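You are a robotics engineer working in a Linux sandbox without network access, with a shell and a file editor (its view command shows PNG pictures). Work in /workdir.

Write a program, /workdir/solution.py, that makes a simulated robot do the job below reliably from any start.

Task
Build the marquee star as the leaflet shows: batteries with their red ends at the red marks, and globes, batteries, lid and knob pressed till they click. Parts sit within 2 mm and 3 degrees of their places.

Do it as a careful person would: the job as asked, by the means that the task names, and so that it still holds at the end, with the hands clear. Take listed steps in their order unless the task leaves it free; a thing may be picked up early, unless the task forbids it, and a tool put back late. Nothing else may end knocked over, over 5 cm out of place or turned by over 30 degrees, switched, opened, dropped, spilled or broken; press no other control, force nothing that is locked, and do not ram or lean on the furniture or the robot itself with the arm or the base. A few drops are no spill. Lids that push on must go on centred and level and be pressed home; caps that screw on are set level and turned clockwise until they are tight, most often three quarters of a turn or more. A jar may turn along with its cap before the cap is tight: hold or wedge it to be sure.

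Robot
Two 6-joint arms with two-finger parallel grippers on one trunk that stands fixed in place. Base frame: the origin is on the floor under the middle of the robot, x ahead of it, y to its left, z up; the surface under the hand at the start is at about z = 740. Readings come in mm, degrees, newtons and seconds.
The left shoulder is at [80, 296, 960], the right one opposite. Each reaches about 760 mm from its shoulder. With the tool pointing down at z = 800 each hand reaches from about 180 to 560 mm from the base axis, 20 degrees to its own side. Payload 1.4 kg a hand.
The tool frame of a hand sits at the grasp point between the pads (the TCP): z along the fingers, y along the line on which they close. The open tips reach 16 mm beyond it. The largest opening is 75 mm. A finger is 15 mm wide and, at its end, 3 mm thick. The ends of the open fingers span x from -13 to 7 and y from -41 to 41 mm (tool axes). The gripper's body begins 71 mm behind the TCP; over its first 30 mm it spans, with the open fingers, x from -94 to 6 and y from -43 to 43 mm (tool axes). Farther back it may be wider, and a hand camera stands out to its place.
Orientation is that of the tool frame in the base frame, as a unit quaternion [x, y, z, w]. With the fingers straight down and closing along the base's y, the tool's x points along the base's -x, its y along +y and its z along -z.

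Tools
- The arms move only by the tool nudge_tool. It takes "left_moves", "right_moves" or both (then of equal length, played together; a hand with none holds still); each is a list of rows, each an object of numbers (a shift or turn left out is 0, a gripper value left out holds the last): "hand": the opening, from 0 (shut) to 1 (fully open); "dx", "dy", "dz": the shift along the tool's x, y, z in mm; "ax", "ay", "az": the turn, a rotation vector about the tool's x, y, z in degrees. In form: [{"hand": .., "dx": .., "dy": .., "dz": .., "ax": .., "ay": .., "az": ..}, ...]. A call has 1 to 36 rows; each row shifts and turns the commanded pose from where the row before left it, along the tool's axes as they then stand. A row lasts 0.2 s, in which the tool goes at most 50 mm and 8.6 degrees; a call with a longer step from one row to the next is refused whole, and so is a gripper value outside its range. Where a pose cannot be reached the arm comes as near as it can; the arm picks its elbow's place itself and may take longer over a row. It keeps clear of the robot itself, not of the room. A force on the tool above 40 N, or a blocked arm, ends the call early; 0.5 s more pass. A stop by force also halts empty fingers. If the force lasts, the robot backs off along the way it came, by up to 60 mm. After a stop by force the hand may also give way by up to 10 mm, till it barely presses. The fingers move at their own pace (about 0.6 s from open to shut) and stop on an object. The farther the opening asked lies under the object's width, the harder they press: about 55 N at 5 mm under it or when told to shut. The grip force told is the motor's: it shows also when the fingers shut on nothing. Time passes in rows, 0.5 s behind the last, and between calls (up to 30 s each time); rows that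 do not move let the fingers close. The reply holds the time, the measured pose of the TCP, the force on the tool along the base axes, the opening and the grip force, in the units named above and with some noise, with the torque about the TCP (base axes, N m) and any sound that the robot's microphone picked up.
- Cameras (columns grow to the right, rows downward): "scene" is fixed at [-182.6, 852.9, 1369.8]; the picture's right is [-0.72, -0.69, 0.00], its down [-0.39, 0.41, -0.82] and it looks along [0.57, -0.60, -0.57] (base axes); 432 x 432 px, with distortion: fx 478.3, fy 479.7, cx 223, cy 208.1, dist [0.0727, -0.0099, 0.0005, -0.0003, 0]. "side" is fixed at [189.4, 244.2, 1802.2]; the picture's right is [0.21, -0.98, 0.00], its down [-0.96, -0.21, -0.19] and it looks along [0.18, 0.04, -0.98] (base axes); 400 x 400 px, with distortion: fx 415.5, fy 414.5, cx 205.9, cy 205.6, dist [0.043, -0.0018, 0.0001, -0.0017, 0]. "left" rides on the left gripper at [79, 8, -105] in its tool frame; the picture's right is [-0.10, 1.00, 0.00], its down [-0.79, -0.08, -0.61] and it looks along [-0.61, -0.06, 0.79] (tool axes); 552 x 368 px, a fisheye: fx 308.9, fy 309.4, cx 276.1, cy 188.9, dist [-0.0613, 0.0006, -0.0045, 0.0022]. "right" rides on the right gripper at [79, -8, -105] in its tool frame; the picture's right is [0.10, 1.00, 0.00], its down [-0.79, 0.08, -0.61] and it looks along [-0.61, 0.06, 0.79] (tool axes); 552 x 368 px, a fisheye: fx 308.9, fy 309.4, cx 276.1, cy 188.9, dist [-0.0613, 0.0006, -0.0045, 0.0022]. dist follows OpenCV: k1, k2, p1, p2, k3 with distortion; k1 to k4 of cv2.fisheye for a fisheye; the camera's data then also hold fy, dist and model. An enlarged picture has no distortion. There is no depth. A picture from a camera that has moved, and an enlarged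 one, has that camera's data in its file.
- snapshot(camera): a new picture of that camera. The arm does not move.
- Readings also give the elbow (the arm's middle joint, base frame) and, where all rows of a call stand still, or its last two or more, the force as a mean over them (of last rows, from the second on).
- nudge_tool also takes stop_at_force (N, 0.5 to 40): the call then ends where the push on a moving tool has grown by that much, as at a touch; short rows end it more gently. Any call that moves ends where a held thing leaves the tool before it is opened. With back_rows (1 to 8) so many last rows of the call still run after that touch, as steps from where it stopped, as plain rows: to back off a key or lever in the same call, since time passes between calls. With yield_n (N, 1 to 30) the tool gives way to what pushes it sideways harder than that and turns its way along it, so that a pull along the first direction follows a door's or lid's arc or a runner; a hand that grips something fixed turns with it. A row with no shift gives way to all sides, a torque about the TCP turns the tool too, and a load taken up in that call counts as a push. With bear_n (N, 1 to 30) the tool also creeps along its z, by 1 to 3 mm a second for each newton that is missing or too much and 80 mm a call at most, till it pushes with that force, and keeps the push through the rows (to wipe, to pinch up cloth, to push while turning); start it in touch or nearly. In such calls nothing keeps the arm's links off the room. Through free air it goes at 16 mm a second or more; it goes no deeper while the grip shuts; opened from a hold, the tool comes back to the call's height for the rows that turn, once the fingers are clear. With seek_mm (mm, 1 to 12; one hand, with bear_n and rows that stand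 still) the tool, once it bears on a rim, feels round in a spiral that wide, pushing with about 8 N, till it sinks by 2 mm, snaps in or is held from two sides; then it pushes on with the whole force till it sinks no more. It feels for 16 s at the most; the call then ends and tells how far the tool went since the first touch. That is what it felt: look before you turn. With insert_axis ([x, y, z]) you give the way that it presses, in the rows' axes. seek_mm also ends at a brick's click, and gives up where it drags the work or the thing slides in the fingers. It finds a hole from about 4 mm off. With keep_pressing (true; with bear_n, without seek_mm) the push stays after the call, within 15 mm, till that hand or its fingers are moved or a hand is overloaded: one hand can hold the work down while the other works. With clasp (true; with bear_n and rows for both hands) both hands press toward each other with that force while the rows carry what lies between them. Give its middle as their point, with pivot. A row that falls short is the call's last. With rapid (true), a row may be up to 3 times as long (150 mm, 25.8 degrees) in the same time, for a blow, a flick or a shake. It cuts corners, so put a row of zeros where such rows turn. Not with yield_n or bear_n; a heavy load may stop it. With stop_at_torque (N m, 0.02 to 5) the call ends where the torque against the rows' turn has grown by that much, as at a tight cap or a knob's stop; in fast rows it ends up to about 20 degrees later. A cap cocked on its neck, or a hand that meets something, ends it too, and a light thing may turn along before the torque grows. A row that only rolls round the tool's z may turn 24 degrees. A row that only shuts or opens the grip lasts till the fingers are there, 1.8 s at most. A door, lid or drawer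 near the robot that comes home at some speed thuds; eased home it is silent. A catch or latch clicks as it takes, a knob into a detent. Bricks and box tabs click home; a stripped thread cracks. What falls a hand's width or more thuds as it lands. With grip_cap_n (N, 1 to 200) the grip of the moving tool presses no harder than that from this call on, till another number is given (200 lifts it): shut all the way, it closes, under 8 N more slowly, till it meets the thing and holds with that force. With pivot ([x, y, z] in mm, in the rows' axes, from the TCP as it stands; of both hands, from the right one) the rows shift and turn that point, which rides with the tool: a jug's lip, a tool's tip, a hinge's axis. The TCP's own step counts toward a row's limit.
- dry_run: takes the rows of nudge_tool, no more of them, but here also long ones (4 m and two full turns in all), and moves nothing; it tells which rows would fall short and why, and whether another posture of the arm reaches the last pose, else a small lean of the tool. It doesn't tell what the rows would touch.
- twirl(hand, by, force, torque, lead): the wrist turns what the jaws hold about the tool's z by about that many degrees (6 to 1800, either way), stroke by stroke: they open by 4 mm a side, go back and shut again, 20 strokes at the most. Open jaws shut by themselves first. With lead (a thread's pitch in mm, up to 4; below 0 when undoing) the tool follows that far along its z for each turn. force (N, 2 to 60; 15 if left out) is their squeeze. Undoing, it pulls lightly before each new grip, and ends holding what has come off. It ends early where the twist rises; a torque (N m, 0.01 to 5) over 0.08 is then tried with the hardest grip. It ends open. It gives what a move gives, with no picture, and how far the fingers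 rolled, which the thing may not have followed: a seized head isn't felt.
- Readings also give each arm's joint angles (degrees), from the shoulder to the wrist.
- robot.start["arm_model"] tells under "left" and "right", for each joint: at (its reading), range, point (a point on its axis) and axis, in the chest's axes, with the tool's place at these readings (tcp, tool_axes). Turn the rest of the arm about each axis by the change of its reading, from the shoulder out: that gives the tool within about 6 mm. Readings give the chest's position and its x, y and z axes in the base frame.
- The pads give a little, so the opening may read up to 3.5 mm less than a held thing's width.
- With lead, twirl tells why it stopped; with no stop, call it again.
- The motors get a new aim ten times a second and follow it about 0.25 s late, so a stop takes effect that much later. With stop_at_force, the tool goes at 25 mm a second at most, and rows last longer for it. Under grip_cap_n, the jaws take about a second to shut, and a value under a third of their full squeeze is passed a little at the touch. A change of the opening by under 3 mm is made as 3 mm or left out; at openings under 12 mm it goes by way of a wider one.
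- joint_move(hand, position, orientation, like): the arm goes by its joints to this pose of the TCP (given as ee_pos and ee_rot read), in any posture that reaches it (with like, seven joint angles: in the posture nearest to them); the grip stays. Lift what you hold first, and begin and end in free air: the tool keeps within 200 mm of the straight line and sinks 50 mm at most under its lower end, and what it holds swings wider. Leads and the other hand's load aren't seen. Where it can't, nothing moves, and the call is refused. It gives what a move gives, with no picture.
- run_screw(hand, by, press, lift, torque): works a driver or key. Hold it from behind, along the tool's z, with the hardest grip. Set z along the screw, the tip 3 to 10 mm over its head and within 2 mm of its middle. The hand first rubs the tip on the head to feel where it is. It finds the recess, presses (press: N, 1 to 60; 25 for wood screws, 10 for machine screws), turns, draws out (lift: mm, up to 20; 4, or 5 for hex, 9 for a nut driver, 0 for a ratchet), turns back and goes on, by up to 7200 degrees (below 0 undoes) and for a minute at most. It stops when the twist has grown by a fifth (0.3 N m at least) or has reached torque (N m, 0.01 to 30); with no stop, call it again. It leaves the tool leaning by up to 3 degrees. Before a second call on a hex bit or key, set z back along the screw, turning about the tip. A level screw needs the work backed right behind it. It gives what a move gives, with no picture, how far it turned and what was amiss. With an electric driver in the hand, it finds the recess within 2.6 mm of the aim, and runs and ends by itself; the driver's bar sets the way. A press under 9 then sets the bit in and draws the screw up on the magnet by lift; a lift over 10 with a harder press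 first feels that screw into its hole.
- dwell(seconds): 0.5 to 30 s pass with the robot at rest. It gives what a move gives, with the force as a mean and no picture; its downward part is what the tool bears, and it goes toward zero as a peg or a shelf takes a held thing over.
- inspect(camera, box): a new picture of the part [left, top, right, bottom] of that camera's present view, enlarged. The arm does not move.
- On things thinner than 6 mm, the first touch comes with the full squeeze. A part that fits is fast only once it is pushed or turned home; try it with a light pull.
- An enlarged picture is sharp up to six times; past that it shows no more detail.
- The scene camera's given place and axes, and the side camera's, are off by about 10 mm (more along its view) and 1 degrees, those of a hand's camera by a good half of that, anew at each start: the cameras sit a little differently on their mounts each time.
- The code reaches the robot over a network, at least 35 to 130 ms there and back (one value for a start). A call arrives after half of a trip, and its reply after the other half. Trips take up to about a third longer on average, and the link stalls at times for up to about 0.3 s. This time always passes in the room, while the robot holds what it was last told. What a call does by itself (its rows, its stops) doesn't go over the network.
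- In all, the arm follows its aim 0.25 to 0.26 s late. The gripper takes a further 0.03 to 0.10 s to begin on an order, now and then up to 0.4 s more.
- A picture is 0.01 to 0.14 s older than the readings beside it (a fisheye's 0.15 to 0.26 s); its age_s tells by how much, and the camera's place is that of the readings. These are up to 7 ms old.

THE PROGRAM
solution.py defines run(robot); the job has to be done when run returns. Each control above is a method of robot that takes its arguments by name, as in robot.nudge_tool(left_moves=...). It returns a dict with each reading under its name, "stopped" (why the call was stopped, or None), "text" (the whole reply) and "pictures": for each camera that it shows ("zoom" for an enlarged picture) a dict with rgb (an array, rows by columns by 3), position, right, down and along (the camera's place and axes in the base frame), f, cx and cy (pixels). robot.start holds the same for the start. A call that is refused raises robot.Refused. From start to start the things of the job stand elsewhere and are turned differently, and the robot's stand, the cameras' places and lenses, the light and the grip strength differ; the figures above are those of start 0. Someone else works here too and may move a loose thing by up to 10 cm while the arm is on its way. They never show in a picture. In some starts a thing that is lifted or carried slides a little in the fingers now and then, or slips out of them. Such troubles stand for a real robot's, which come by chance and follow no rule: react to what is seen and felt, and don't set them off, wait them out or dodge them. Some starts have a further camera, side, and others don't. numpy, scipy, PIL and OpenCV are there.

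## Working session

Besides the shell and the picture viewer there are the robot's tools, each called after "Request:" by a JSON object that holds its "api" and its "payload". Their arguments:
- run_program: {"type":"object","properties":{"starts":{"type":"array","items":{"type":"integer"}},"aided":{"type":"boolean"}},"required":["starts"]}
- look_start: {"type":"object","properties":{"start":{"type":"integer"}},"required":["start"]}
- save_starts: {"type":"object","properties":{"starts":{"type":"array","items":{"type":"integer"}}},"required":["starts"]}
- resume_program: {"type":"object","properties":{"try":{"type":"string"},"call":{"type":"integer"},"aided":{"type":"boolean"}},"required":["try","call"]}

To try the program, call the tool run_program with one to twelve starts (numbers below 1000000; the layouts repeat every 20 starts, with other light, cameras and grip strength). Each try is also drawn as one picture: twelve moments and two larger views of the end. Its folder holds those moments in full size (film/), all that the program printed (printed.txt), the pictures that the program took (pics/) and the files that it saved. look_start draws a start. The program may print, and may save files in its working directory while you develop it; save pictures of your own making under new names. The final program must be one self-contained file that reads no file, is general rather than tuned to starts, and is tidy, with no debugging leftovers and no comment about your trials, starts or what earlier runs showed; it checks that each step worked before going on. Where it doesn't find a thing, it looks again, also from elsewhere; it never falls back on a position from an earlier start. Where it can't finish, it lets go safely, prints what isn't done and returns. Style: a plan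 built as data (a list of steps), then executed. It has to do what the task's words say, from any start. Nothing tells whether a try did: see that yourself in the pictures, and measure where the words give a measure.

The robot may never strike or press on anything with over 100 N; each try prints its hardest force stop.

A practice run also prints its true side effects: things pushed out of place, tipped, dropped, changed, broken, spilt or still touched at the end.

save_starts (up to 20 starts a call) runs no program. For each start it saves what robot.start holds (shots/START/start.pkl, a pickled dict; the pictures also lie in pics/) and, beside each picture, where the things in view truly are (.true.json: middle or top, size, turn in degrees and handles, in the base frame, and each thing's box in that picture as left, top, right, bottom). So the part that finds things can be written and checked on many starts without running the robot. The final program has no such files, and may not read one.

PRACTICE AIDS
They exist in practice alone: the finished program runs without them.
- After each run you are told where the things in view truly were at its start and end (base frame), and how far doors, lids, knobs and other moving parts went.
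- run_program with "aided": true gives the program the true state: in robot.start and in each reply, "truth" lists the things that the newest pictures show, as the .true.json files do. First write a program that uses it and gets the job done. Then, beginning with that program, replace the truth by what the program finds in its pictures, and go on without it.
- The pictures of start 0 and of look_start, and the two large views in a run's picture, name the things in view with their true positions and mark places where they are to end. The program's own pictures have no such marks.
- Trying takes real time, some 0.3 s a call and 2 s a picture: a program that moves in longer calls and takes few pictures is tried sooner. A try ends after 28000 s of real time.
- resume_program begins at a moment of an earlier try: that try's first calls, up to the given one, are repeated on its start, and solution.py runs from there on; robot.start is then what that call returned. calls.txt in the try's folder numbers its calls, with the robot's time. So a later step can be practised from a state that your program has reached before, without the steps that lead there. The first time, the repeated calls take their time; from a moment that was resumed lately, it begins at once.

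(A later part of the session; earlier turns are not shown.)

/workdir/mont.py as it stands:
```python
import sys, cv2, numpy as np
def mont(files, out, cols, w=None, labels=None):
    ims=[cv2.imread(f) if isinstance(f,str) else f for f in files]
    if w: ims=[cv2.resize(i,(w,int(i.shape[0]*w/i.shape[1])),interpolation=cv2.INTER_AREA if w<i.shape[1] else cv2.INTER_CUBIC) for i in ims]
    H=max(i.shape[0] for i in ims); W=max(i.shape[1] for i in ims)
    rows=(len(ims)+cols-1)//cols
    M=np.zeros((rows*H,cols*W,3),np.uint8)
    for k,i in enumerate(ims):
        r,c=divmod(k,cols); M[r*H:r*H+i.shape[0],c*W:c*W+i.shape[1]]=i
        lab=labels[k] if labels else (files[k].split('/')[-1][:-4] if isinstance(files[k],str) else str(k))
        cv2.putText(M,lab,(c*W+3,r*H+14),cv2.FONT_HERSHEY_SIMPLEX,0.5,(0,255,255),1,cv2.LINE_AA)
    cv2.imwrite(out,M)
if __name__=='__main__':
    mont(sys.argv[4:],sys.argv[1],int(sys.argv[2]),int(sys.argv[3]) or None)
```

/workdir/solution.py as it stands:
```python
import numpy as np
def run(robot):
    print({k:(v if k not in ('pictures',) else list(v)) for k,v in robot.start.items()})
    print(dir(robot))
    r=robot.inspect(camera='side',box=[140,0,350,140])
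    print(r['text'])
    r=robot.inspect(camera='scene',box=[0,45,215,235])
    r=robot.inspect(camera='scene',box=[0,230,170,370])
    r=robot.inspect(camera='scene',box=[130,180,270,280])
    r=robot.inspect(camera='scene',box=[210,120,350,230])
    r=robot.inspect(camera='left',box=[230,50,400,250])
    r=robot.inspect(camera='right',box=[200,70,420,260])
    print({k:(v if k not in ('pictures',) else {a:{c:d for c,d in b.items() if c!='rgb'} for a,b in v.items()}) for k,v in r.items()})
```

View /workdir/v/side.png

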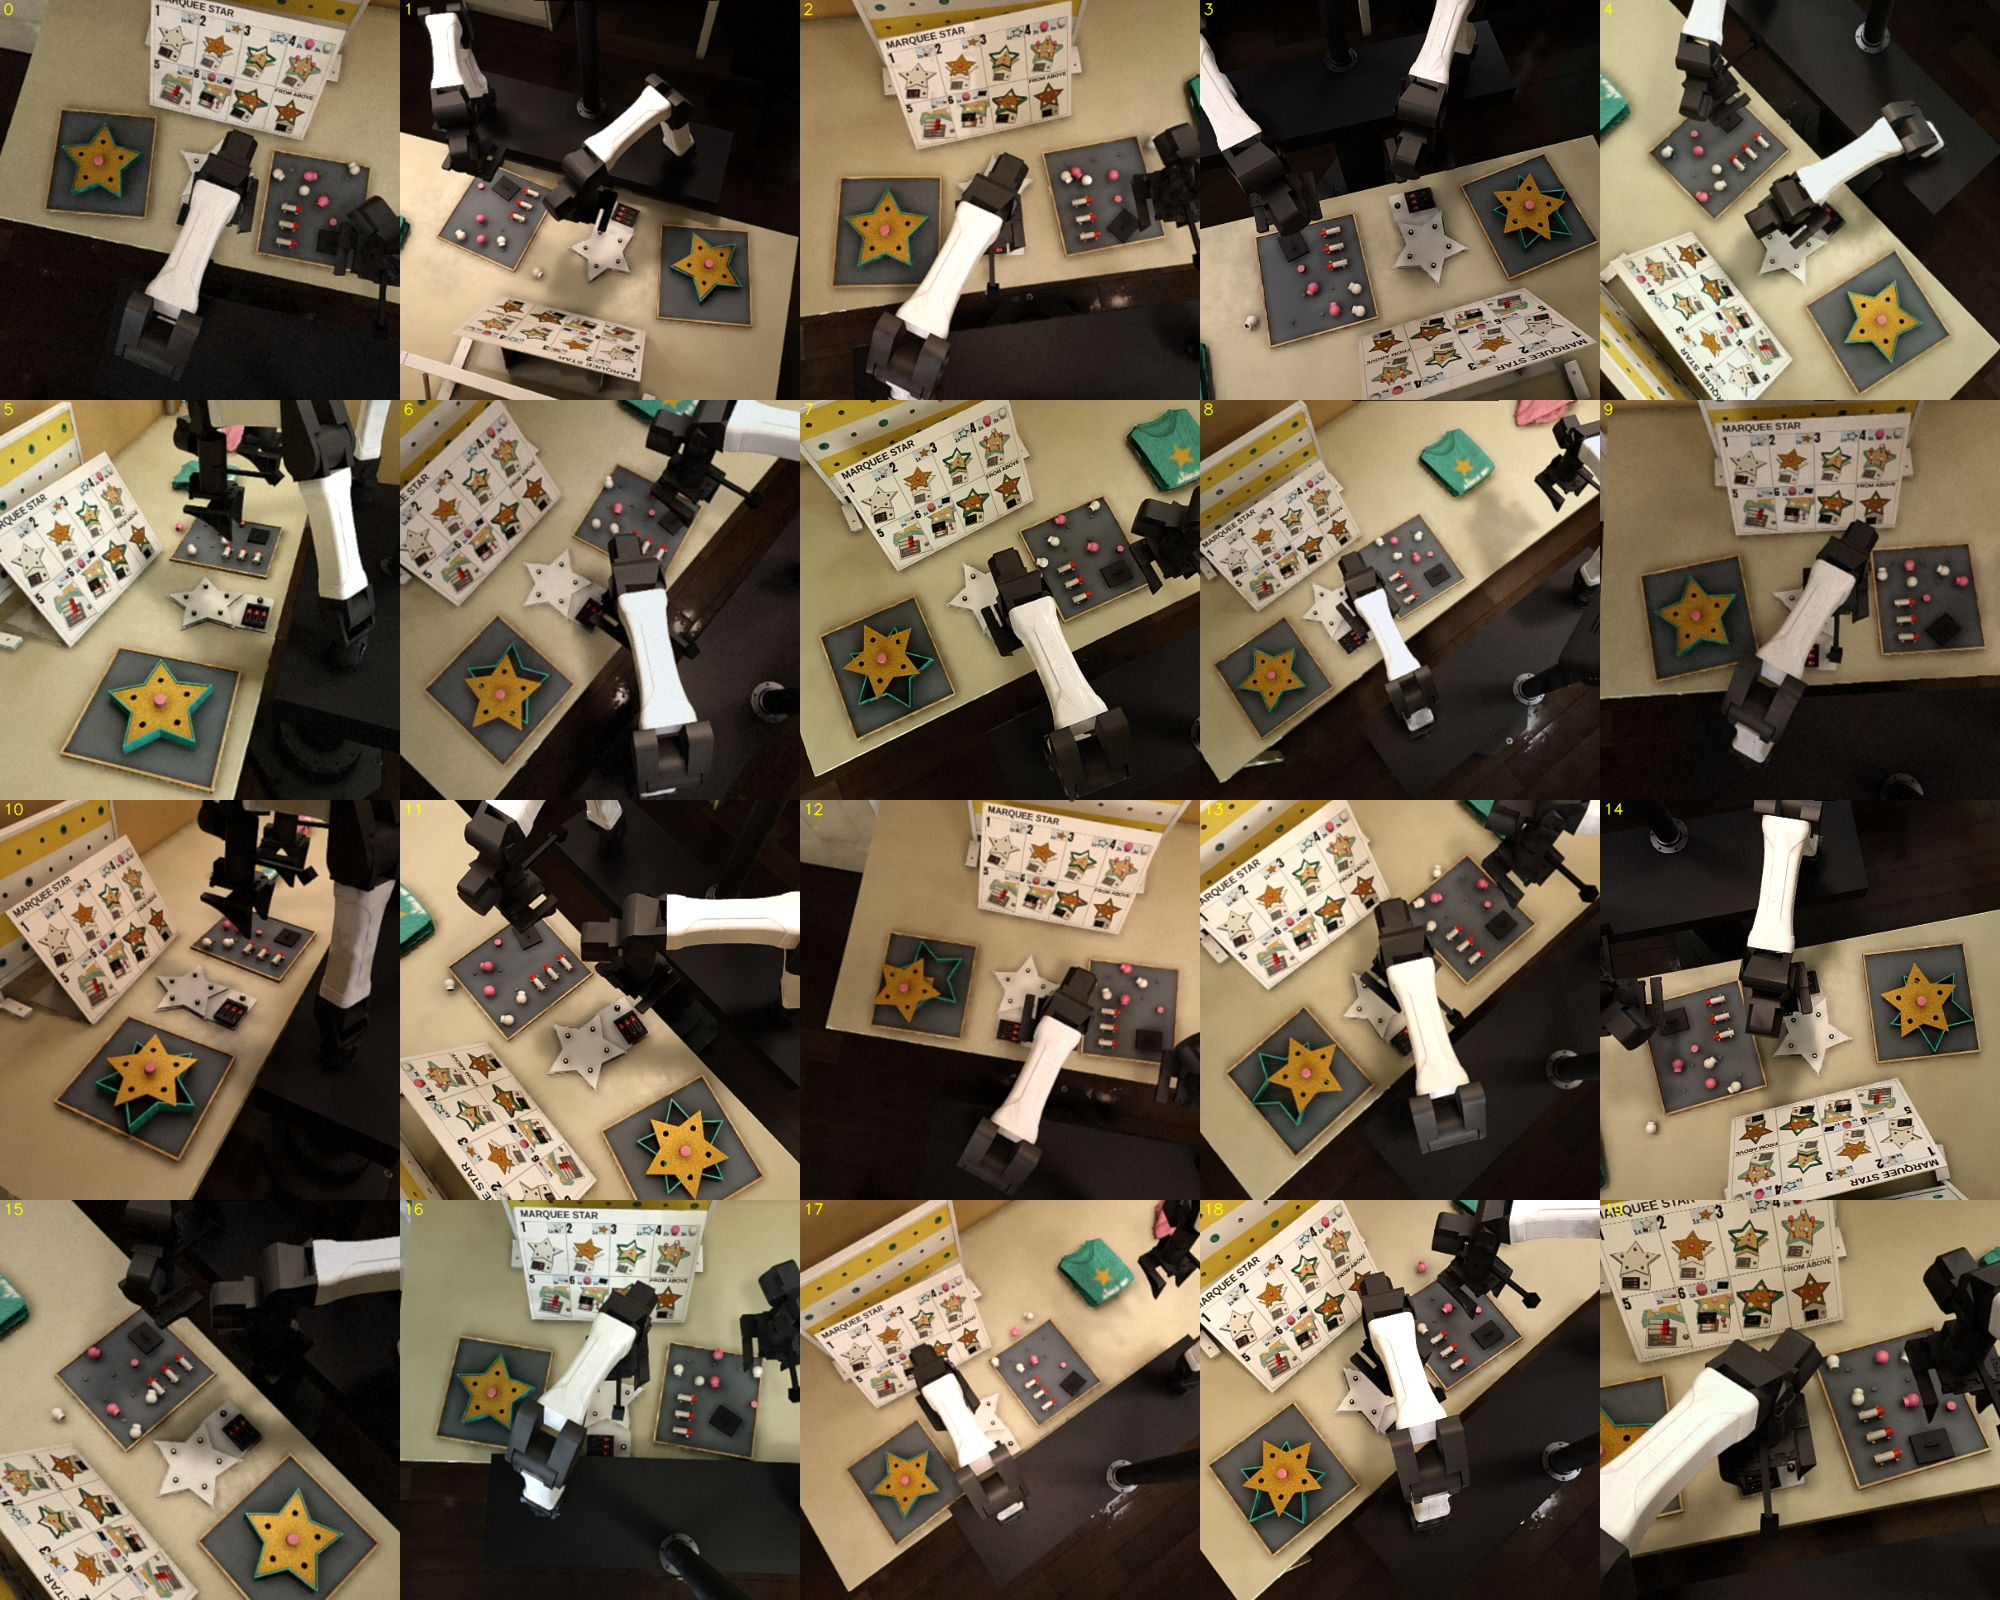

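View /workdir/v/scene.png

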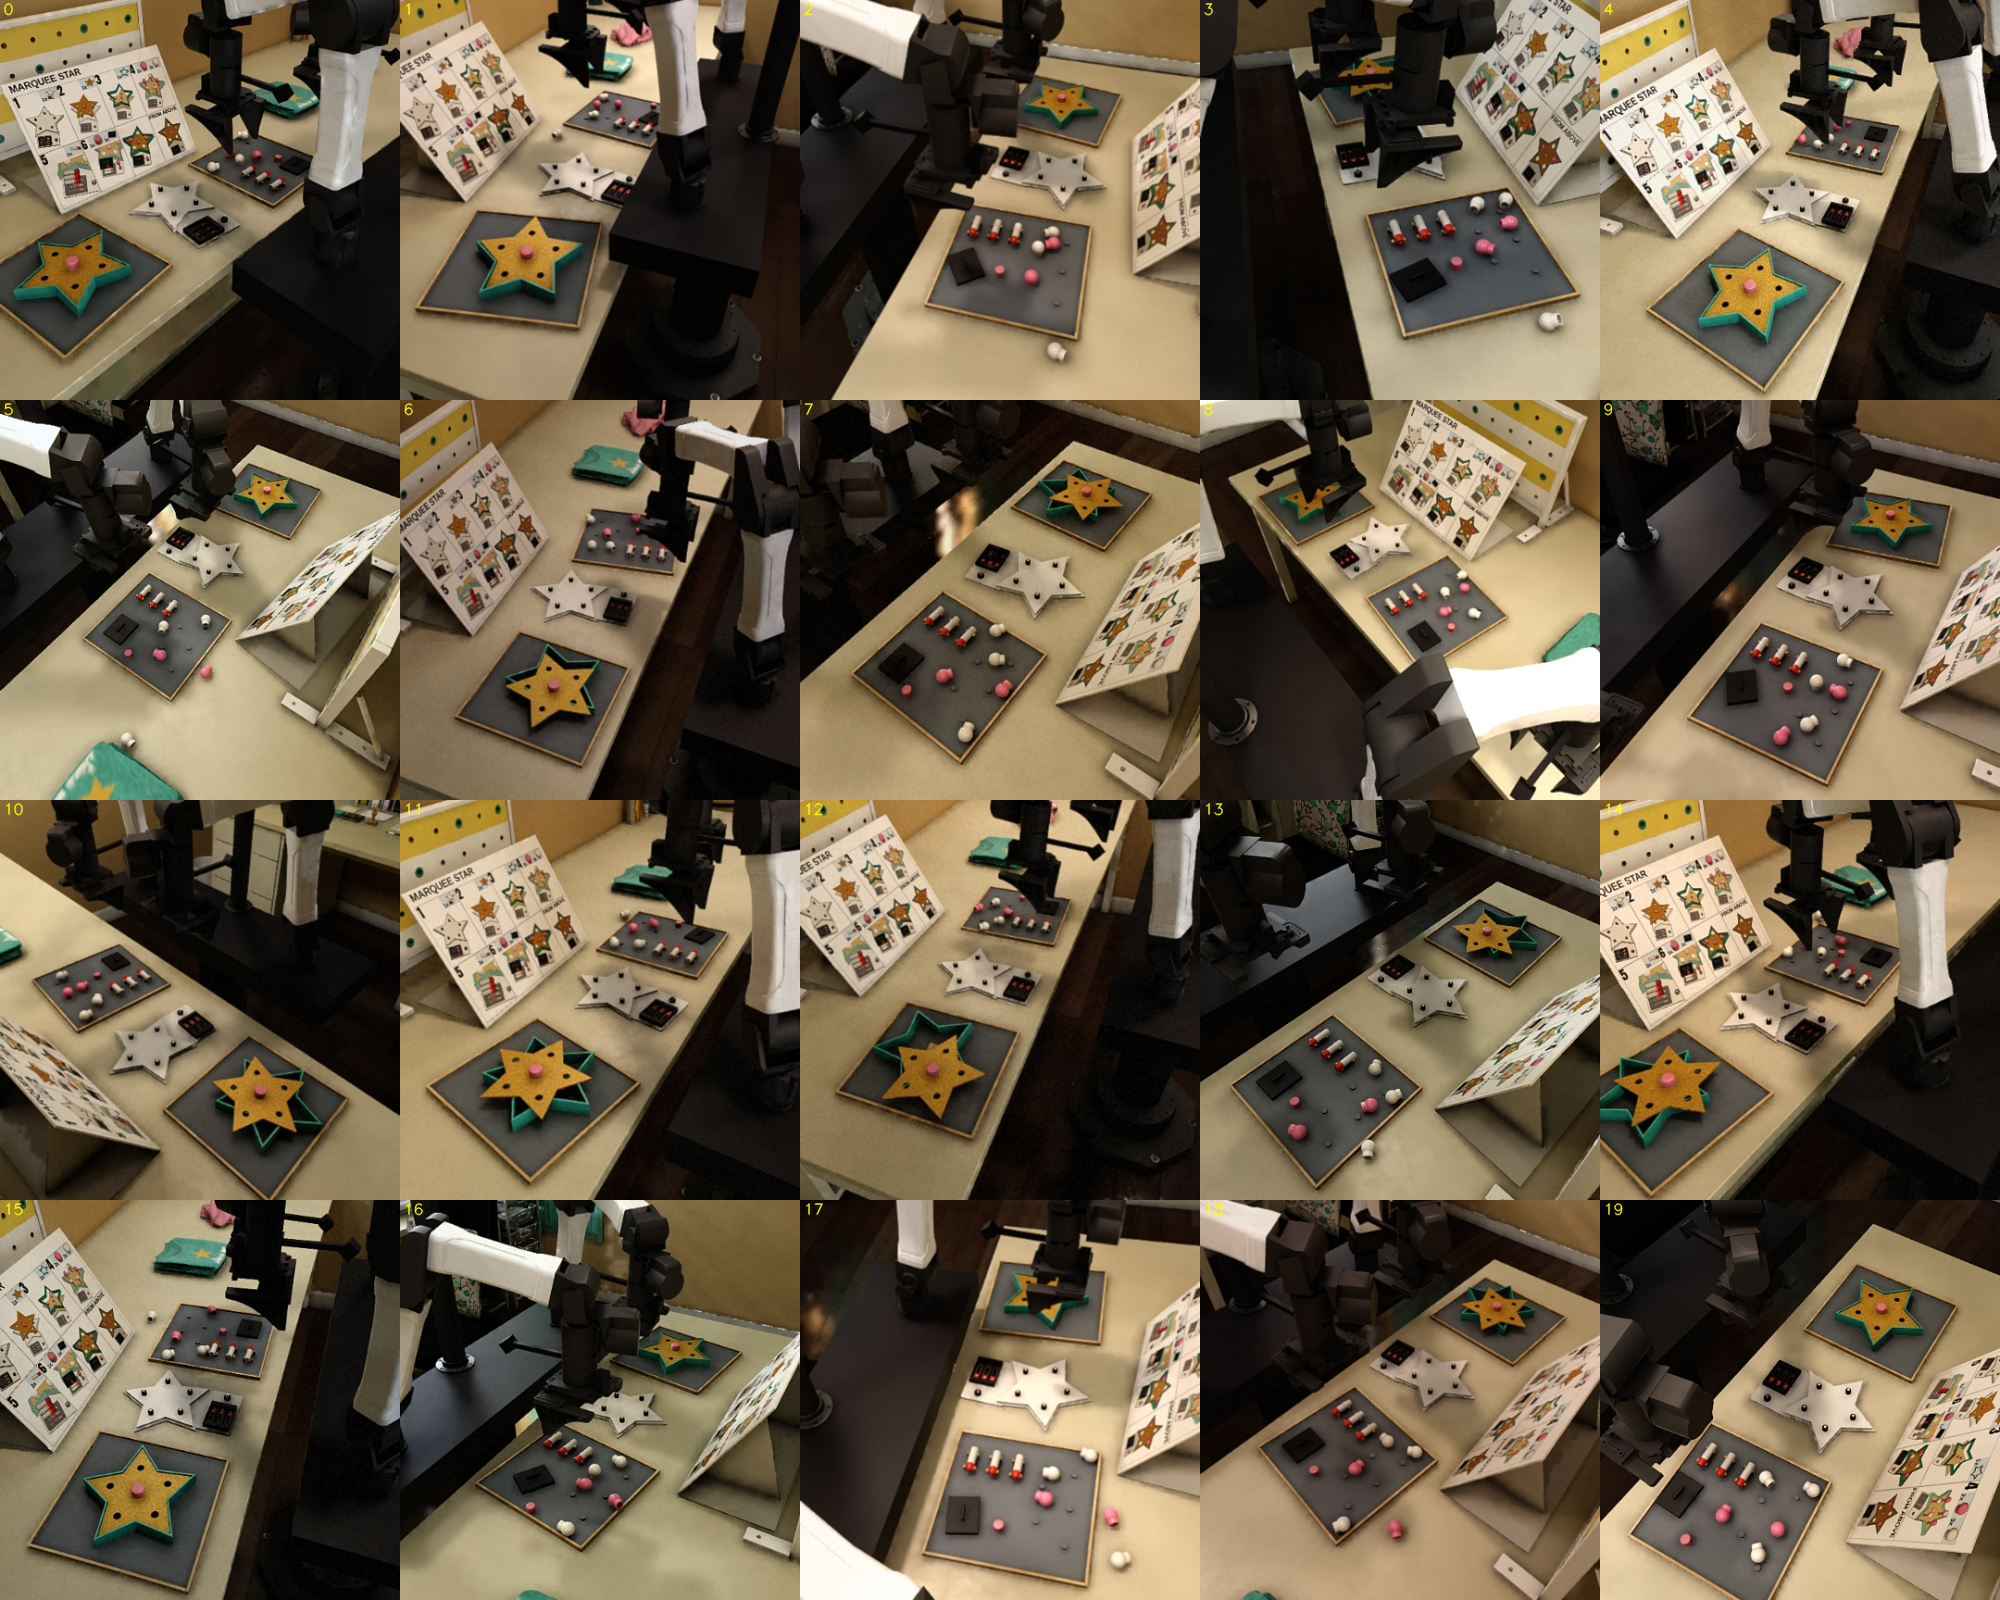

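View /workdir/v/left.png

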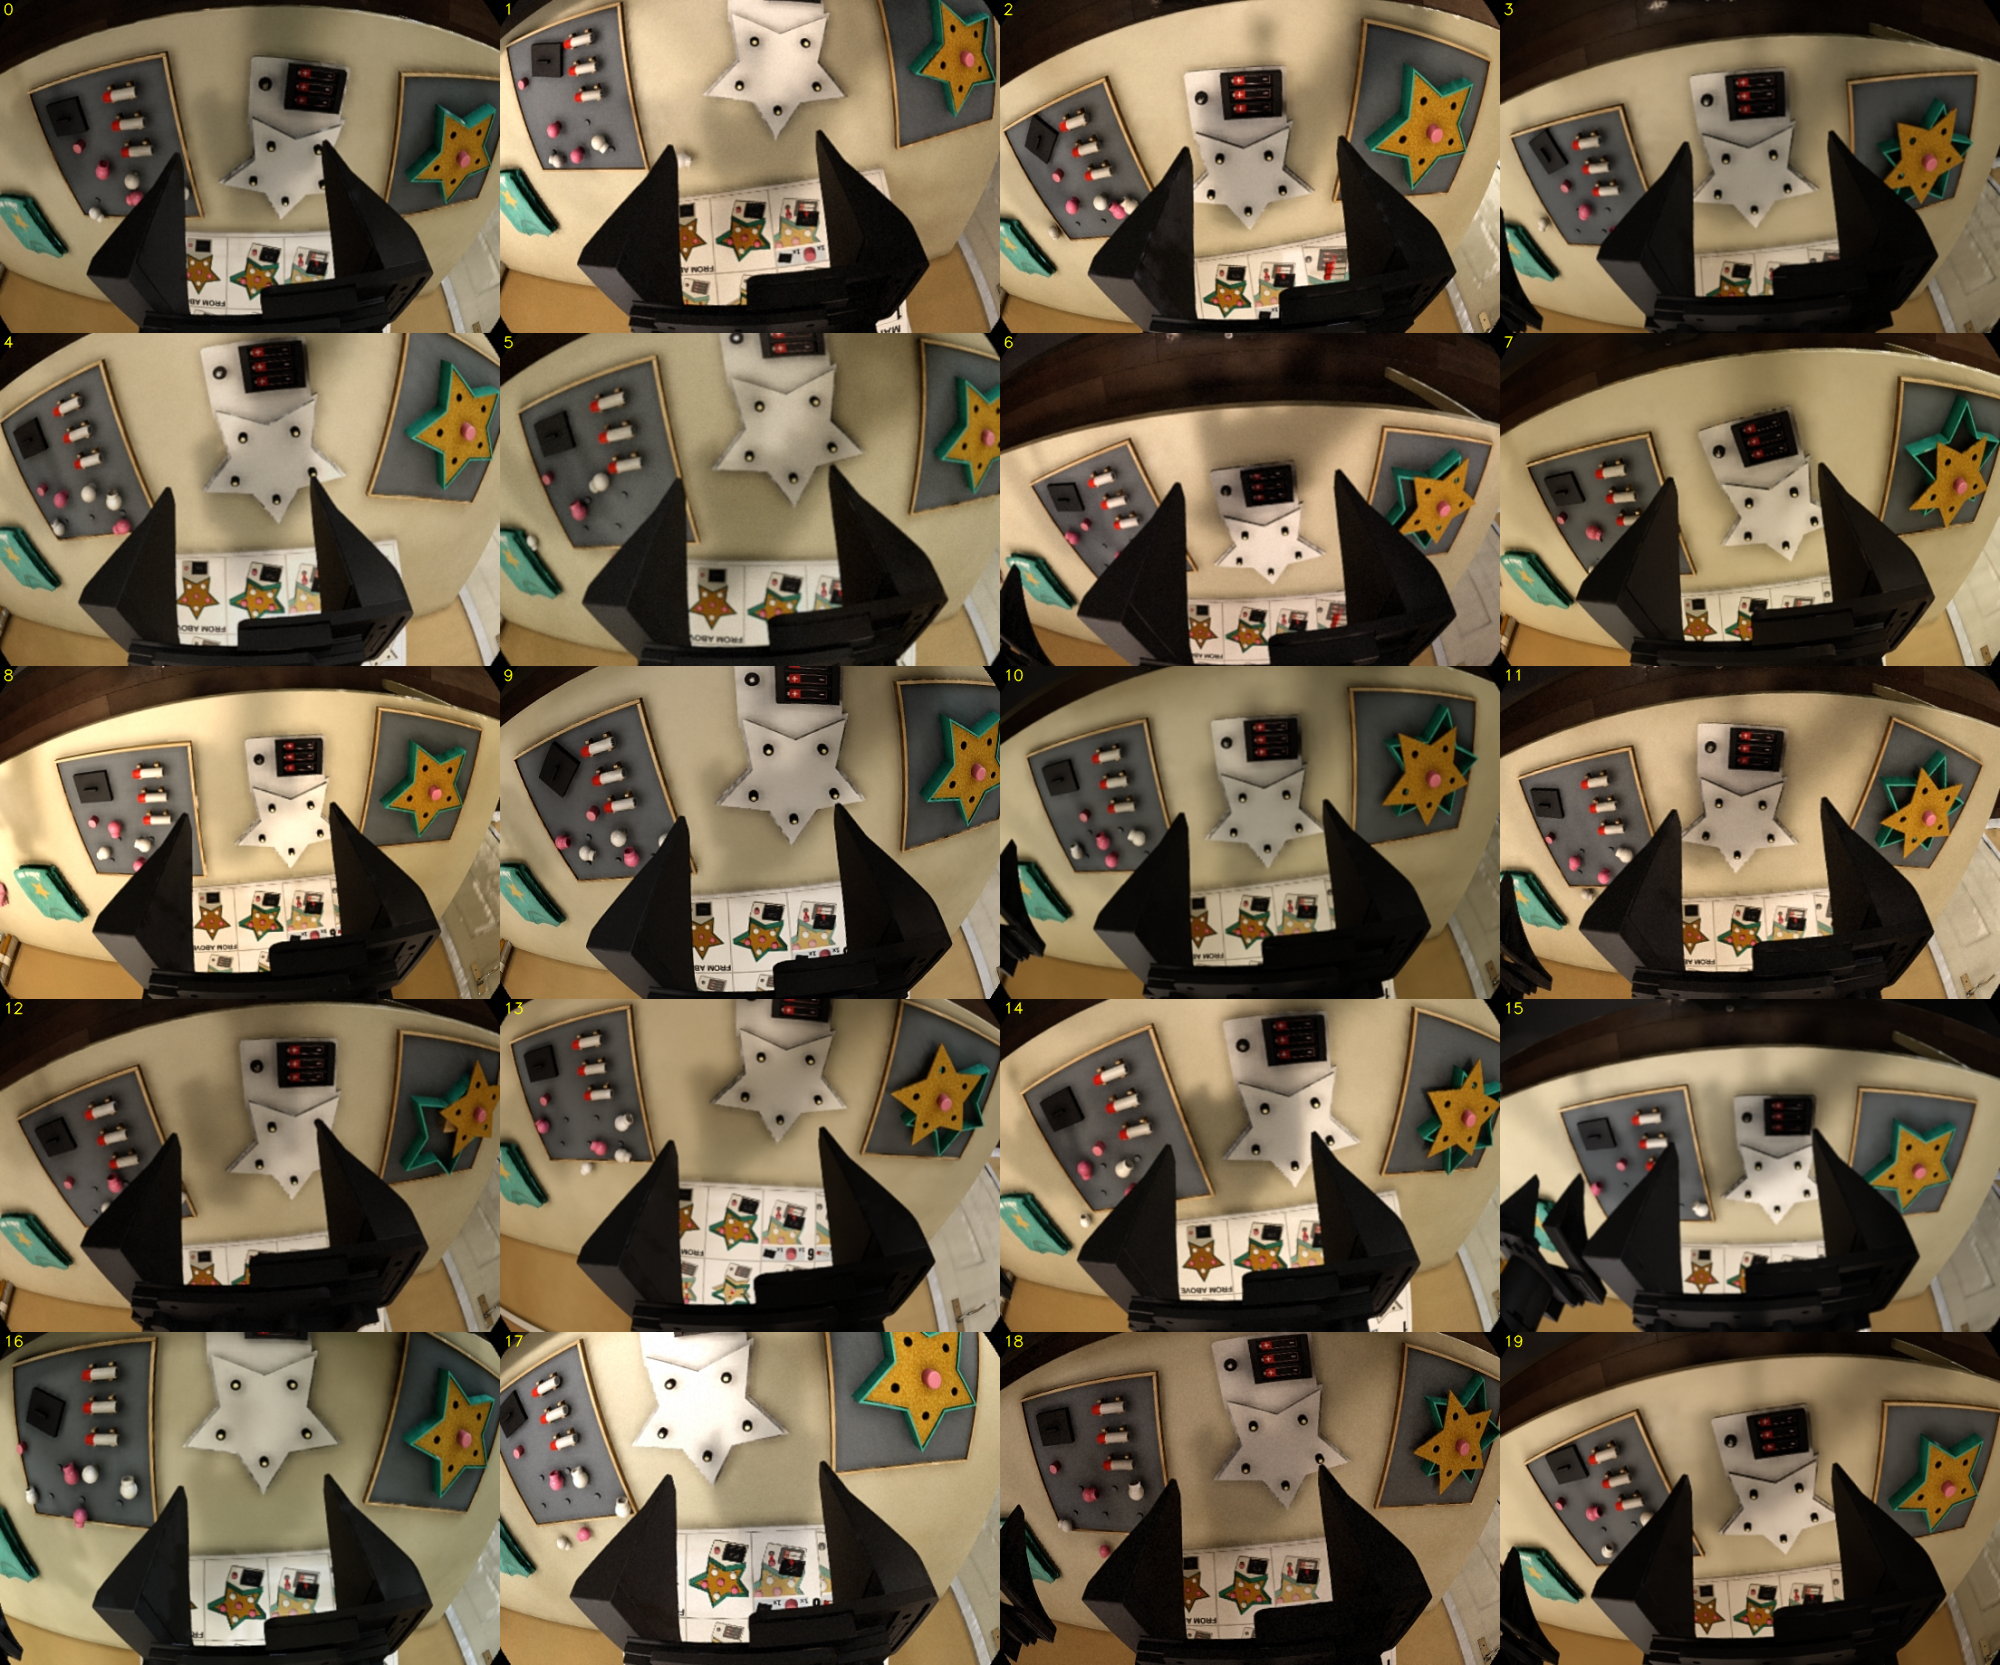

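```bash
cd /workdir; mkdir -p dev; cat > dev/base.py <<'EOF'
import time, pickle
import numpy as np, cv2
from scipy.spatial.transform import Rotation as Rot
np.set_printoptions(precision=2, suppress=True, linewidth=200)
def pose(p, R):
    T=np.eye(4); T[:3,:3]=R; T[:3,3]=p; return T
def rd(r, h):
    return pose(r[h+'_ee_pos'], Rot.from_quat(r[h+'_ee_rot']).as_matrix())
DOWN=np.diag([-1.,1,-1])
def rv(v): return Rot.from_rotvec(np.radians(v)).as_matrix()
def rows_between(A,B,step=40,turn=7,n=None):
    d=B[:3,3]-A[:3,3]; w=Rot.from_matrix(A[:3,:3].T@B[:3,:3]).as_rotvec()
    if n is None: n=max(1,int(np.ceil(max(np.linalg.norm(d)/step,np.degrees(np.linalg.norm(w))/turn))))
    rows=[]; R=A[:3,:3]
    for i in range(n):
        s=R.T@d/n; a=np.degrees(w)/n
        rows.append(dict(dx=s[0],dy=s[1],dz=s[2],ax=a[0],ay=a[1],az=a[2]))
        R=R@Rot.from_rotvec(w/n).as_matrix()
    return [{k:float(v) for k,v in r.items()} for r in rows]
class Bot:
    def __init__(s,robot):
        s.r=robot; s.last=robot.start; s.log=[]
        s.cmd={h:rd(robot.start,h) for h in ('left','right')}
    def call(s,name,**kw):
        t=time.time()
        r=getattr(s.r,name)(**kw)
        if 'left_ee_pos' in r: s.last=r
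        s.log.append((name,kw,{k:(v if k!='pictures' else {a:{c:d for c,d in b.items() if c!='rgb'} for a,b in v.items()}) for k,v in r.items()},{h:s.cmd[h].copy() for h in s.cmd}))
        return r
    def go(s,h,T,step=40,turn=7,hand=None,hold=0,quiet=False,**kw):
        rows=rows_between(s.cmd[h],T,step,turn)+[{'dx':0.0} for _ in range(hold)]
        if hand is not None: rows[0]['hand']=hand
        s.cmd[h]=T.copy()
        while rows:
            r=s.call('nudge_tool',**{h+'_moves':rows[:36]},**kw); rows=rows[36:]
        M=rd(r,h)
        if not quiet: print(len(s.log),h,'t',r['time_s'],'cmd',T[:3,3],'err',M[:3,3]-T[:3,3],'rot',np.degrees(Rot.from_matrix(M[:3,:3]@T[:3,:3].T).as_rotvec()),'F',r[h+'_wrist_force'],'w',r[h+'_width'],r['stopped'],list(r.get('pictures',{})))
        return r
    def save(s):
        pickle.dump((s.log,{k:v for k,v in s.r.start.items() if k!='pictures'}),open('log.pkl','wb'))
EOF
cat > dev/e1.py <<'EOF'
def run(robot):
    b=Bot(robot)
    T=b.cmd['left'].copy()
    r=b.go('left',T); print(r['text']); print(r.keys())
    r=b.go('left',T)
    T=pose([350,290,900],DOWN); b.go('left',T); b.go('left',T); 
    r=b.call('snapshot',camera='left'); print(r['text'], r.keys())
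    for d in [(2,0,0)]*5+[(-2,0,0)]*8+[(0,2,0)]*5+[(0,-2,0)]*8+[(0,0,2)]*6+[(0,0,-2)]*9:
        T[:3,3]+=d; b.go('left',T)
    r=b.call('dry_run',left_moves=[dict(dx=-400.)]); print(r['text'])
    # leaflet
    for box in ([145,0,215,70],[195,10,265,80],[240,15,310,85],[275,20,345,90],[145,50,215,120],[190,60,260,130],[230,65,300,135],[260,75,330,145]):
        b.call('inspect',camera='side',box=box)
    b.save()
EOF
cat dev/base.py dev/e1.py > solution.py
```

```text
(no output)
```

Request:
{"api": "run_program", "payload": {"starts": [0], "aided": true}}

```text
start 0: the program ran to its end; ended at 38 s after 55 calls; force stops 0; side effects: none; picture: runs/003_start0/film.png
truly, at the start (base frame, mm): star backboard middle [445.0, 291.0, 751.0], turned -96.0 degrees; glitter liner middle [444.0, 577.0, 775.0], turned -83.0 degrees; star rim middle [445.0, 577.0, 759.0], turned -83.0 degrees; white globe middle [502.0, 121.0, 758.0], turned 145.0 degrees; pink globe middle [514.0, 41.0, 758.0], turned -167.0 degrees; white globe middle [557.0, -65.0, 758.0], turned -52.0 degrees; white globe middle [472.0, 50.0, 761.0], turned -89.0 degrees; pink globe middle [454.0, -2.0, 758.0], turned 62.0 degrees; battery middle [333.0, 72.0, 760.0], turned -89.0 degrees; battery middle [377.0, 73.0, 760.0], turned -89.0 degrees; battery middle [421.0, 74.0, 760.0], turned -89.0 degrees; battery lid middle [356.0, -42.0, 755.0], turned -89.0 degrees; dimmer knob middle [408.0, -34.0, 754.0], turned -69.0 degrees; globe tray middle [433.0, 14.0, 749.0], turned -89.0 degrees; star tray middle [439.0, 577.0, 753.0], turned -83.0 degrees; marquee leaflet middle [713.0, 282.0, 873.0], turned -92.0 degrees
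truly, at the end (base frame, mm): star backboard middle [445.0, 291.0, 751.0], turned -96.0 degrees; glitter liner middle [444.0, 577.0, 775.0], turned -83.0 degrees; star rim middle [445.0, 577.0, 759.0], turned -83.0 degrees; white globe middle [502.0, 121.0, 758.0], turned 145.0 degrees; pink globe middle [514.0, 41.0, 758.0], turned -167.0 degrees; white globe middle [557.0, -65.0, 758.0], turned -52.0 degrees; white globe middle [472.0, 50.0, 761.0], turned -89.0 degrees; pink globe middle [454.0, -2.0, 758.0], turned 62.0 degrees; battery middle [333.0, 72.0, 760.0], turned -89.0 degrees; battery middle [377.0, 73.0, 760.0], turned -89.0 degrees; battery middle [421.0, 74.0, 760.0], turned -89.0 degrees; battery lid middle [356.0, -42.0, 755.0], turned -89.0 degrees; dimmer knob middle [408.0, -34.0, 754.0], turned -69.0 degrees; globe tray middle [433.0, 14.0, 749.0], turned -89.0 degrees; star tray middle [439.0, 577.0, 753.0], turned -83.0 degrees; marquee leaflet middle [713.0, 282.0, 873.0], turned -92.0 degrees
0.11] F [1.7, 0.8, 0.1] w 74.9 None []
27 left t 21.3 cmd [344. 292. 900.] err [ 0.2  1.4 -1.6] rot [-0.11  0.23 -0.11] F [-1.3, 1.0, -0.4] w 74.9 None []
28 left t 22.1 cmd [344. 290. 900.] err [ 0.3  1.1 -1.4] rot [-0.11  0.23 -0.11] F [0.9, 0.8, -1.0] w 74.9 None []
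29 left t 22.9 cmd [344. 288. 900.] err [ 0.1  0.9 -1.7] rot [-0.11  0.23 -0.11] F [0.9, 0.7, 0.1] w 74.9 None []
30 left t 23.7 cmd [344. 286. 900.] err [ 0.2  1.4 -1.4] rot [-0.11  0.23 -0.11] F [1.1, 0.4, -0.8] w 74.9 None []
31 left t 24.7 cmd [344. 284. 900.] err [ 0.2  0.9 -1.5] rot [-0.11  0.23 -0.11] F [0.1, 0.7, -0.4] w 74.9 None []
32 left t 25.5 cmd [344. 284. 902.] err [-0.2  0.6 -3.3] rot [-0.11  0.23 -0.11] F [0.9, 1.2, 0.4] w 74.9 None []
33 left t 26.3 cmd [344. 284. 904.] err [-2.3  0.7 -4.7] rot [-0.11  0.69 -0.11] F [0.6, 0.1, -2.2] w 74.9 None []
34 left t 27.1 cmd [344. 284. 906.] err [-2.4  0.7 -5.6] rot [-0.11  0.69 -0.11] F [0.6, 0.5, -1.1] w 74.9 None []
35 left t 28.0 cmd [344. 284. 908.] err [-3.3  0.4 -5.1] rot [-0.11  0.57 -0.11] F [0.1, 0.7, -1.3] w 74.9 None []
36 left t 28.8 cmd [344. 284. 910.] err [-2.5  0.4 -4. ] rot [-0.11  0.46  0.  ] F [0.8, 0.3, -1.0] w 74.9 None []
37 left t 29.5 cmd [344. 284. 912.] err [-2.7  0.5 -4.7] rot [-0.11  0.57  0.  ] F [-0.6, -0.3, -0.8] w 74.9 None []
38 left t 30.3 cmd [344. 284. 910.] err [-1.8  0.2 -2.8] rot [-0.11  0.46  0.  ] F [1.6, 0.4, 0.0] w 74.9 None []
39 left t 31.1 cmd [344. 284. 908.] err [-1.3  0.4 -1. ] rot [-0.11  0.34 -0.11] F [1.5, 0.0, 0.1] w 74.9 None []
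40 left t 31.9 cmd [344. 284. 906.] err [ 0.9 -0.6  0.4] rot [-0.23 -0.23 -0.11] F [2.7, 1.1, 0.6] w 74.9 None []
41 left t 32.7 cmd [344. 284. 904.] err [ 1.7 -0.3  1.5] rot [-0.23 -0.46  0.  ] F [1.0, 0.1, 0.3] w 74.9 None []
42 left t 33.5 cmd [344. 284. 902.] err [ 1.3 -0.3  2.5] rot [-0.23 -0.46  0.  ] F [0.9, 0.5, 1.4] w 74.9 None []
43 left t 34.3 cmd [344. 284. 900.] err [ 0.7 -0.3  2.6] rot [-0.23 -0.46  0.  ] F [0.7, 0.7, 0.0] w 74.9 None []
44 left t 35.1 cmd [344. 284. 898.] err [ 2.2 -0.3  4.1] rot [-0.23 -0.69  0.  ] F [0.7, 0.1, 1.0] w 74.9 None []
45 left t 35.9 cmd [344. 284. 896.] err [0.9 0.2 3.1] rot [-0.23 -0.57  0.  ] F [-0.7, 0.0, 0.8] w 74.9 None []
46 left t 36.7 cmd [344. 284. 894.] err [ 0.8 -0.2  3.3] rot [-0.23 -0.8   0.  ] F [0.4, -0.6, 0.8] w 74.9 None []
left hand would fall short: row 1 (row 1: joint 4 at its end (1 is at the shoulder); short by 227.0 mm and 0.0 degrees; no clear posture reaches the last pose from here)
```

```bash
cd /workdir; d=$(ls -d runs/* | tail -1); ls $d $d/pics | head -40; cat $d/printed.txt
```

```text
runs/003_start0:
calls.txt
film
film.png
log.pkl
pics
printed.txt
solution.py

runs/003_start0/pics:
000_left.json
000_left.png
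000_right.json
000_right.png
000_scene.json
000_scene.png
000_side.json
000_side.png
005_left.json
005_left.png
054_zoom.json
054_zoom.png
055_zoom.json
055_zoom.png
056_zoom.json
056_zoom.png
057_zoom.json
057_zoom.png
058_zoom.json
058_zoom.png
059_zoom.json
059_zoom.png
060_zoom.json
060_zoom.png
061_zoom.json
061_zoom.png
1 left t 0.8 cmd [307.7 245.3 956.8] err [0.1 0.1 0. ] rot [0. 0. 0.] F [1.0, 0.4, 0.8] w 74.9 None []
time_s: 0.8
left_ee_pos: [307.8, 245.4, 956.8]
left_ee_rot: [0.001, 1.0, -0.004, 0.0]
left_wrist_force: [1.0, 0.4, 0.8]
left_mean force: [-0.01, 0.06, -0.12]
left_wrist_torque: [0.03, -0.02, -0.02]
left_width: 74.9
left_grip_force: 0.0
left_joint angles: [10.4, 5.6, 0.0, 104.0, 70.3, 89.5, 10.3]
left_elbow: [105.1, 292.0, 1223.1]
right_ee_pos: [269.3, -48.7, 956.4]
right_ee_rot: [-0.002, 1.0, -0.001, 0.003]
right_wrist_force: [0.8, 0.1, -0.4]
right_mean force: [-0.21, 0.22, -0.07]
right_wrist_torque: [-0.01, 0.0, -0.01]
right_width: 74.9
right_grip_force: 0.1
right_joint angles: [44.9, 18.6, 0.0, 88.1, 73.1, 90.3, 44.8]
right_elbow: [134.2, -226.2, 1210.1]
left joints allow a turn about the tool's z of: [130.0, -110.0]
chest position: [-0.0, 0.0, 960.0]
chest axes: [[1.0, 0.0, 0.0], [0.0, 1.0, 0.0], [0.0, 0.0, 1.0]]
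dict_keys(['stopped', 'text', 'time_s', 'left_ee_pos', 'left_ee_rot', 'left_wrist_force', 'left_mean force', 'left_wrist_torque', 'left_width', 'left_grip_force', 'left_joint angles', 'left_elbow', 'right_ee_pos', 'right_ee_rot', 'right_wrist_force', 'right_mean force', 'right_wrist_torque', 'right_width', 'right_grip_force', 'right_joint angles', 'right_elbow', "left joints allow a turn about the tool's z of", 'chest position', 'chest axes', 'truth', 'pictures'])
2 left t 1.6 cmd [307.7 245.3 956.8] err [0.1 0.1 0. ] rot [0. 0. 0.] F [0.5, 1.2, 0.2] w 74.9 None []
3 left t 2.8 cmd [350. 290. 900.] err [ 0.6 -2.2  1.7] rot [-0.23 -0.8   0.11] F [-1.1, 0.6, 0.4] w 74.9 None []
4 left t 3.6 cmd [350. 290. 900.] err [ 0.6 -2.2  1.7] rot [-0.23 -0.8   0.11] F [0.7, 0.0, 1.0] w 74.9 None []
taken dict_keys(['stopped', 'text', 'taken', 'truth', 'pictures'])
6 left t 4.5 cmd [352. 290. 900.] err [-2.  -1.4  0.5] rot [-0.11 -0.57  0.11] F [-1.9, 0.2, -0.1] w 74.9 None []
7 left t 5.3 cmd [354. 290. 900.] err [-1.4 -1.2  0. ] rot [-0.11 -0.34  0.  ] F [-2.9, 0.1, -1.2] w 74.9 None []
8 left t 6.2 cmd [356. 290. 900.] err [-1.4 -1.  -0.5] rot [-0.11 -0.34  0.  ] F [-1.5, 0.3, -0.8] w 74.9 None []
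9 left t 7.0 cmd [358. 290. 900.] err [-1.  -1.2 -0.1] rot [-0.11 -0.34  0.  ] F [-2.5, -1.8, 0.5] w 74.9 None []
10 left t 7.8 cmd [360. 290. 900.] err [-1.2 -0.8  0.6] rot [-0.11 -0.34  0.  ] F [-1.8, 0.0, 0.2] w 74.9 None []
11 left t 8.6 cmd [358. 290. 900.] err [ 0.9 -1.   0.7] rot [-0.11 -0.34  0.  ] F [0.2, -0.7, 0.6] w 74.9 None []
12 left t 9.4 cmd [356. 290. 900.] err [ 2.2 -1.   0. ] rot [-0.11 -0.34  0.  ] F [0.7, -0.6, 0.8] w 74.9 None []
13 left t 10.2 cmd [354. 290. 900.] err [ 1.  -1.2 -1.9] rot [-0.11  0.34  0.  ] F [2.3, -0.4, 0.7] w 74.9 None []
14 left t 11.0 cmd [352. 290. 900.] err [ 0.6 -1.1 -1.6] rot [-0.11  0.34  0.  ] F [1.8, -0.8, 0.6] w 74.9 None []
15 left t 11.8 cmd [350. 290. 900.] err [-0.2 -1.2 -1.7] rot [-0.11  0.34  0.  ] F [3.0, 0.2, 0.3] w 74.9 None []
16 left t 12.6 cmd [348. 290. 900.] err [ 0.  -0.7 -1.4] rot [-0.11  0.34  0.  ] F [2.8, -0.8, 0.7] w 74.9 None []
17 left t 13.3 cmd [346. 290. 900.] err [ 0.4 -0.4 -2. ] rot [-0.11  0.34  0.  ] F [2.6, -0.9, 0.4] w 74.9 None []
18 left t 14.1 cmd [344. 290. 900.] err [ 0.2 -1.1 -0.8] rot [-0.11  0.34 -0.11] F [2.6, 0.3, 0.3] w 74.9 None []
19 left t 14.9 cmd [344. 292. 900.] err [ 0.7 -1.1 -0.9] rot [-0.11  0.23  0.  ] F [2.1, -0.7, -0.1] w 74.9 None []
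20 left t 15.7 cmd [344. 294. 900.] err [ 0.5 -1.4 -1.1] rot [-0.11  0.34  0.  ] F [2.2, -1.1, 1.1] w 74.9 None []
21 left t 16.5 cmd [344. 296. 900.] err [-0.1 -1.3 -1.6] rot [-0.11  0.34  0.11] F [2.2, -1.2, -0.1] w 74.9 None []
22 left t 17.3 cmd [344. 298. 900.] err [-0.4 -1.2 -1.5] rot [-0.11  0.34  0.11] F [1.8, -0.7, -1.0] w 74.9 None []
23 left t 18.1 cmd [344. 300. 900.] err [-0.7 -1.5 -1.5] rot [-0.11  0.34  0.11] F [1.4, -0.6, 0.6] w 74.9 None []
24 left t 18.9 cmd [344. 298. 900.] err [-0.7  0.4 -1.5] rot [-0.11  0.34  0.11] F [1.9, 0.4, -0.2] w 74.9 None []
25 left t 19.7 cmd [344. 296. 900.] err [-0.2  0.8 -1.4] rot [-0.11  0.34 -0.11] F [0.6, 0.6, -0.2] w 74.9 None []
26 left t 20.5 cmd [344. 294. 900.] err [ 0.1  1.5 -1.6] rot [-0.11  0.23 -0.11] F [1.7, 0.8, 0.1] w 74.9 None []
27 left t 21.3 cmd [344. 292. 900.] err [ 0.2  1.4 -1.6] rot [-0.11  0.23 -0.11] F [-1.3, 1.0, -0.4] w 74.9 None []
28 left t 22.1 cmd [344. 290. 900.] err [ 0.3  1.1 -1.4] rot [-0.11  0.23 -0.11] F [0.9, 0.8, -1.0] w 74.9 None []
29 left t 22.9 cmd [344. 288. 900.] err [ 0.1  0.9 -1.7] rot [-0.11  0.23 -0.11] F [0.9, 0.7, 0.1] w 74.9 None []
30 left t 23.7 cmd [344. 286. 900.] err [ 0.2  1.4 -1.4] rot [-0.11  0.23 -0.11] F [1.1, 0.4, -0.8] w 74.9 None []
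31 left t 24.7 cmd [344. 284. 900.] err [ 0.2  0.9 -1.5] rot [-0.11  0.23 -0.11] F [0.1, 0.7, -0.4] w 74.9 None []
32 left t 25.5 cmd [344. 284. 902.] err [-0.2  0.6 -3.3] rot [-0.11  0.23 -0.11] F [0.9, 1.2, 0.4] w 74.9 None []
33 left t 26.3 cmd [344. 284. 904.] err [-2.3  0.7 -4.7] rot [-0.11  0.69 -0.11] F [0.6, 0.1, -2.2] w 74.9 None []
34 left t 27.1 cmd [344. 284. 906.] err [-2.4  0.7 -5.6] rot [-0.11  0.69 -0.11] F [0.6, 0.5, -1.1] w 74.9 None []
35 left t 28.0 cmd [344. 284. 908.] err [-3.3  0.4 -5.1] rot [-0.11  0.57 -0.11] F [0.1, 0.7, -1.3] w 74.9 None []
36 left t 28.8 cmd [344. 284. 910.] err [-2.5  0.4 -4. ] rot [-0.11  0.46  0.  ] F [0.8, 0.3, -1.0] w 74.9 None []
37 left t 29.5 cmd [344. 284. 912.] err [-2.7  0.5 -4.7] rot [-0.11  0.57  0.  ] F [-0.6, -0.3, -0.8] w 74.9 None []
38 left t 30.3 cmd [344. 284. 910.] err [-1.8  0.2 -2.8] rot [-0.11  0.46  0.  ] F [1.6, 0.4, 0.0] w 74.9 None []
39 left t 31.1 cmd [344. 284. 908.] err [-1.3  0.4 -1. ] rot [-0.11  0.34 -0.11] F [1.5, 0.0, 0.1] w 74.9 None []
40 left t 31.9 cmd [344. 284. 906.] err [ 0.9 -0.6  0.4] rot [-0.23 -0.23 -0.11] F [2.7, 1.1, 0.6] w 74.9 None []
41 left t 32.7 cmd [344. 284. 904.] err [ 1.7 -0.3  1.5] rot [-0.23 -0.46  0.  ] F [1.0, 0.1, 0.3] w 74.9 None []
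42 left t 33.5 cmd [344. 284. 902.] err [ 1.3 -0.3  2.5] rot [-0.23 -0.46  0.  ] F [0.9, 0.5, 1.4] w 74.9 None []
43 left t 34.3 cmd [344. 284. 900.] err [ 0.7 -0.3  2.6] rot [-0.23 -0.46  0.  ] F [0.7, 0.7, 0.0] w 74.9 None []
44 left t 35.1 cmd [344. 284. 898.] err [ 2.2 -0.3  4.1] rot [-0.23 -0.69  0.  ] F [0.7, 0.1, 1.0] w 74.9 None []
45 left t 35.9 cmd [344. 284. 896.] err [0.9 0.2 3.1] rot [-0.23 -0.57  0.  ] F [-0.7, 0.0, 0.8] w 74.9 None []
46 left t 36.7 cmd [344. 284. 894.] err [ 0.8 -0.2  3.3] rot [-0.23 -0.8   0.  ] F [0.4, -0.6, 0.8] w 74.9 None []
left hand would fall short: row 1 (row 1: joint 4 at its end (1 is at the shoulder); short by 227.0 mm and 0.0 degrees; no clear posture reaches the last pose from here)
```

```bash
cd /workdir; python3 mont.py v/a.png 4 0 runs/003_start0/pics/0{54,55,56,57,58,59,60,61}_zoom.png; cat runs/003_start0/pics/061_zoom.json
```

```text
{"position": [189.4, 244.2, 1802.2], "right": [0.214, -0.9768, 0.0], "down": [-0.9592, -0.2102, -0.189], "along": [0.1847, 0.0405, -0.982], "f": 2381.6, "cx": -309.5, "cy": 747.0, "age_s": 0.129}
```

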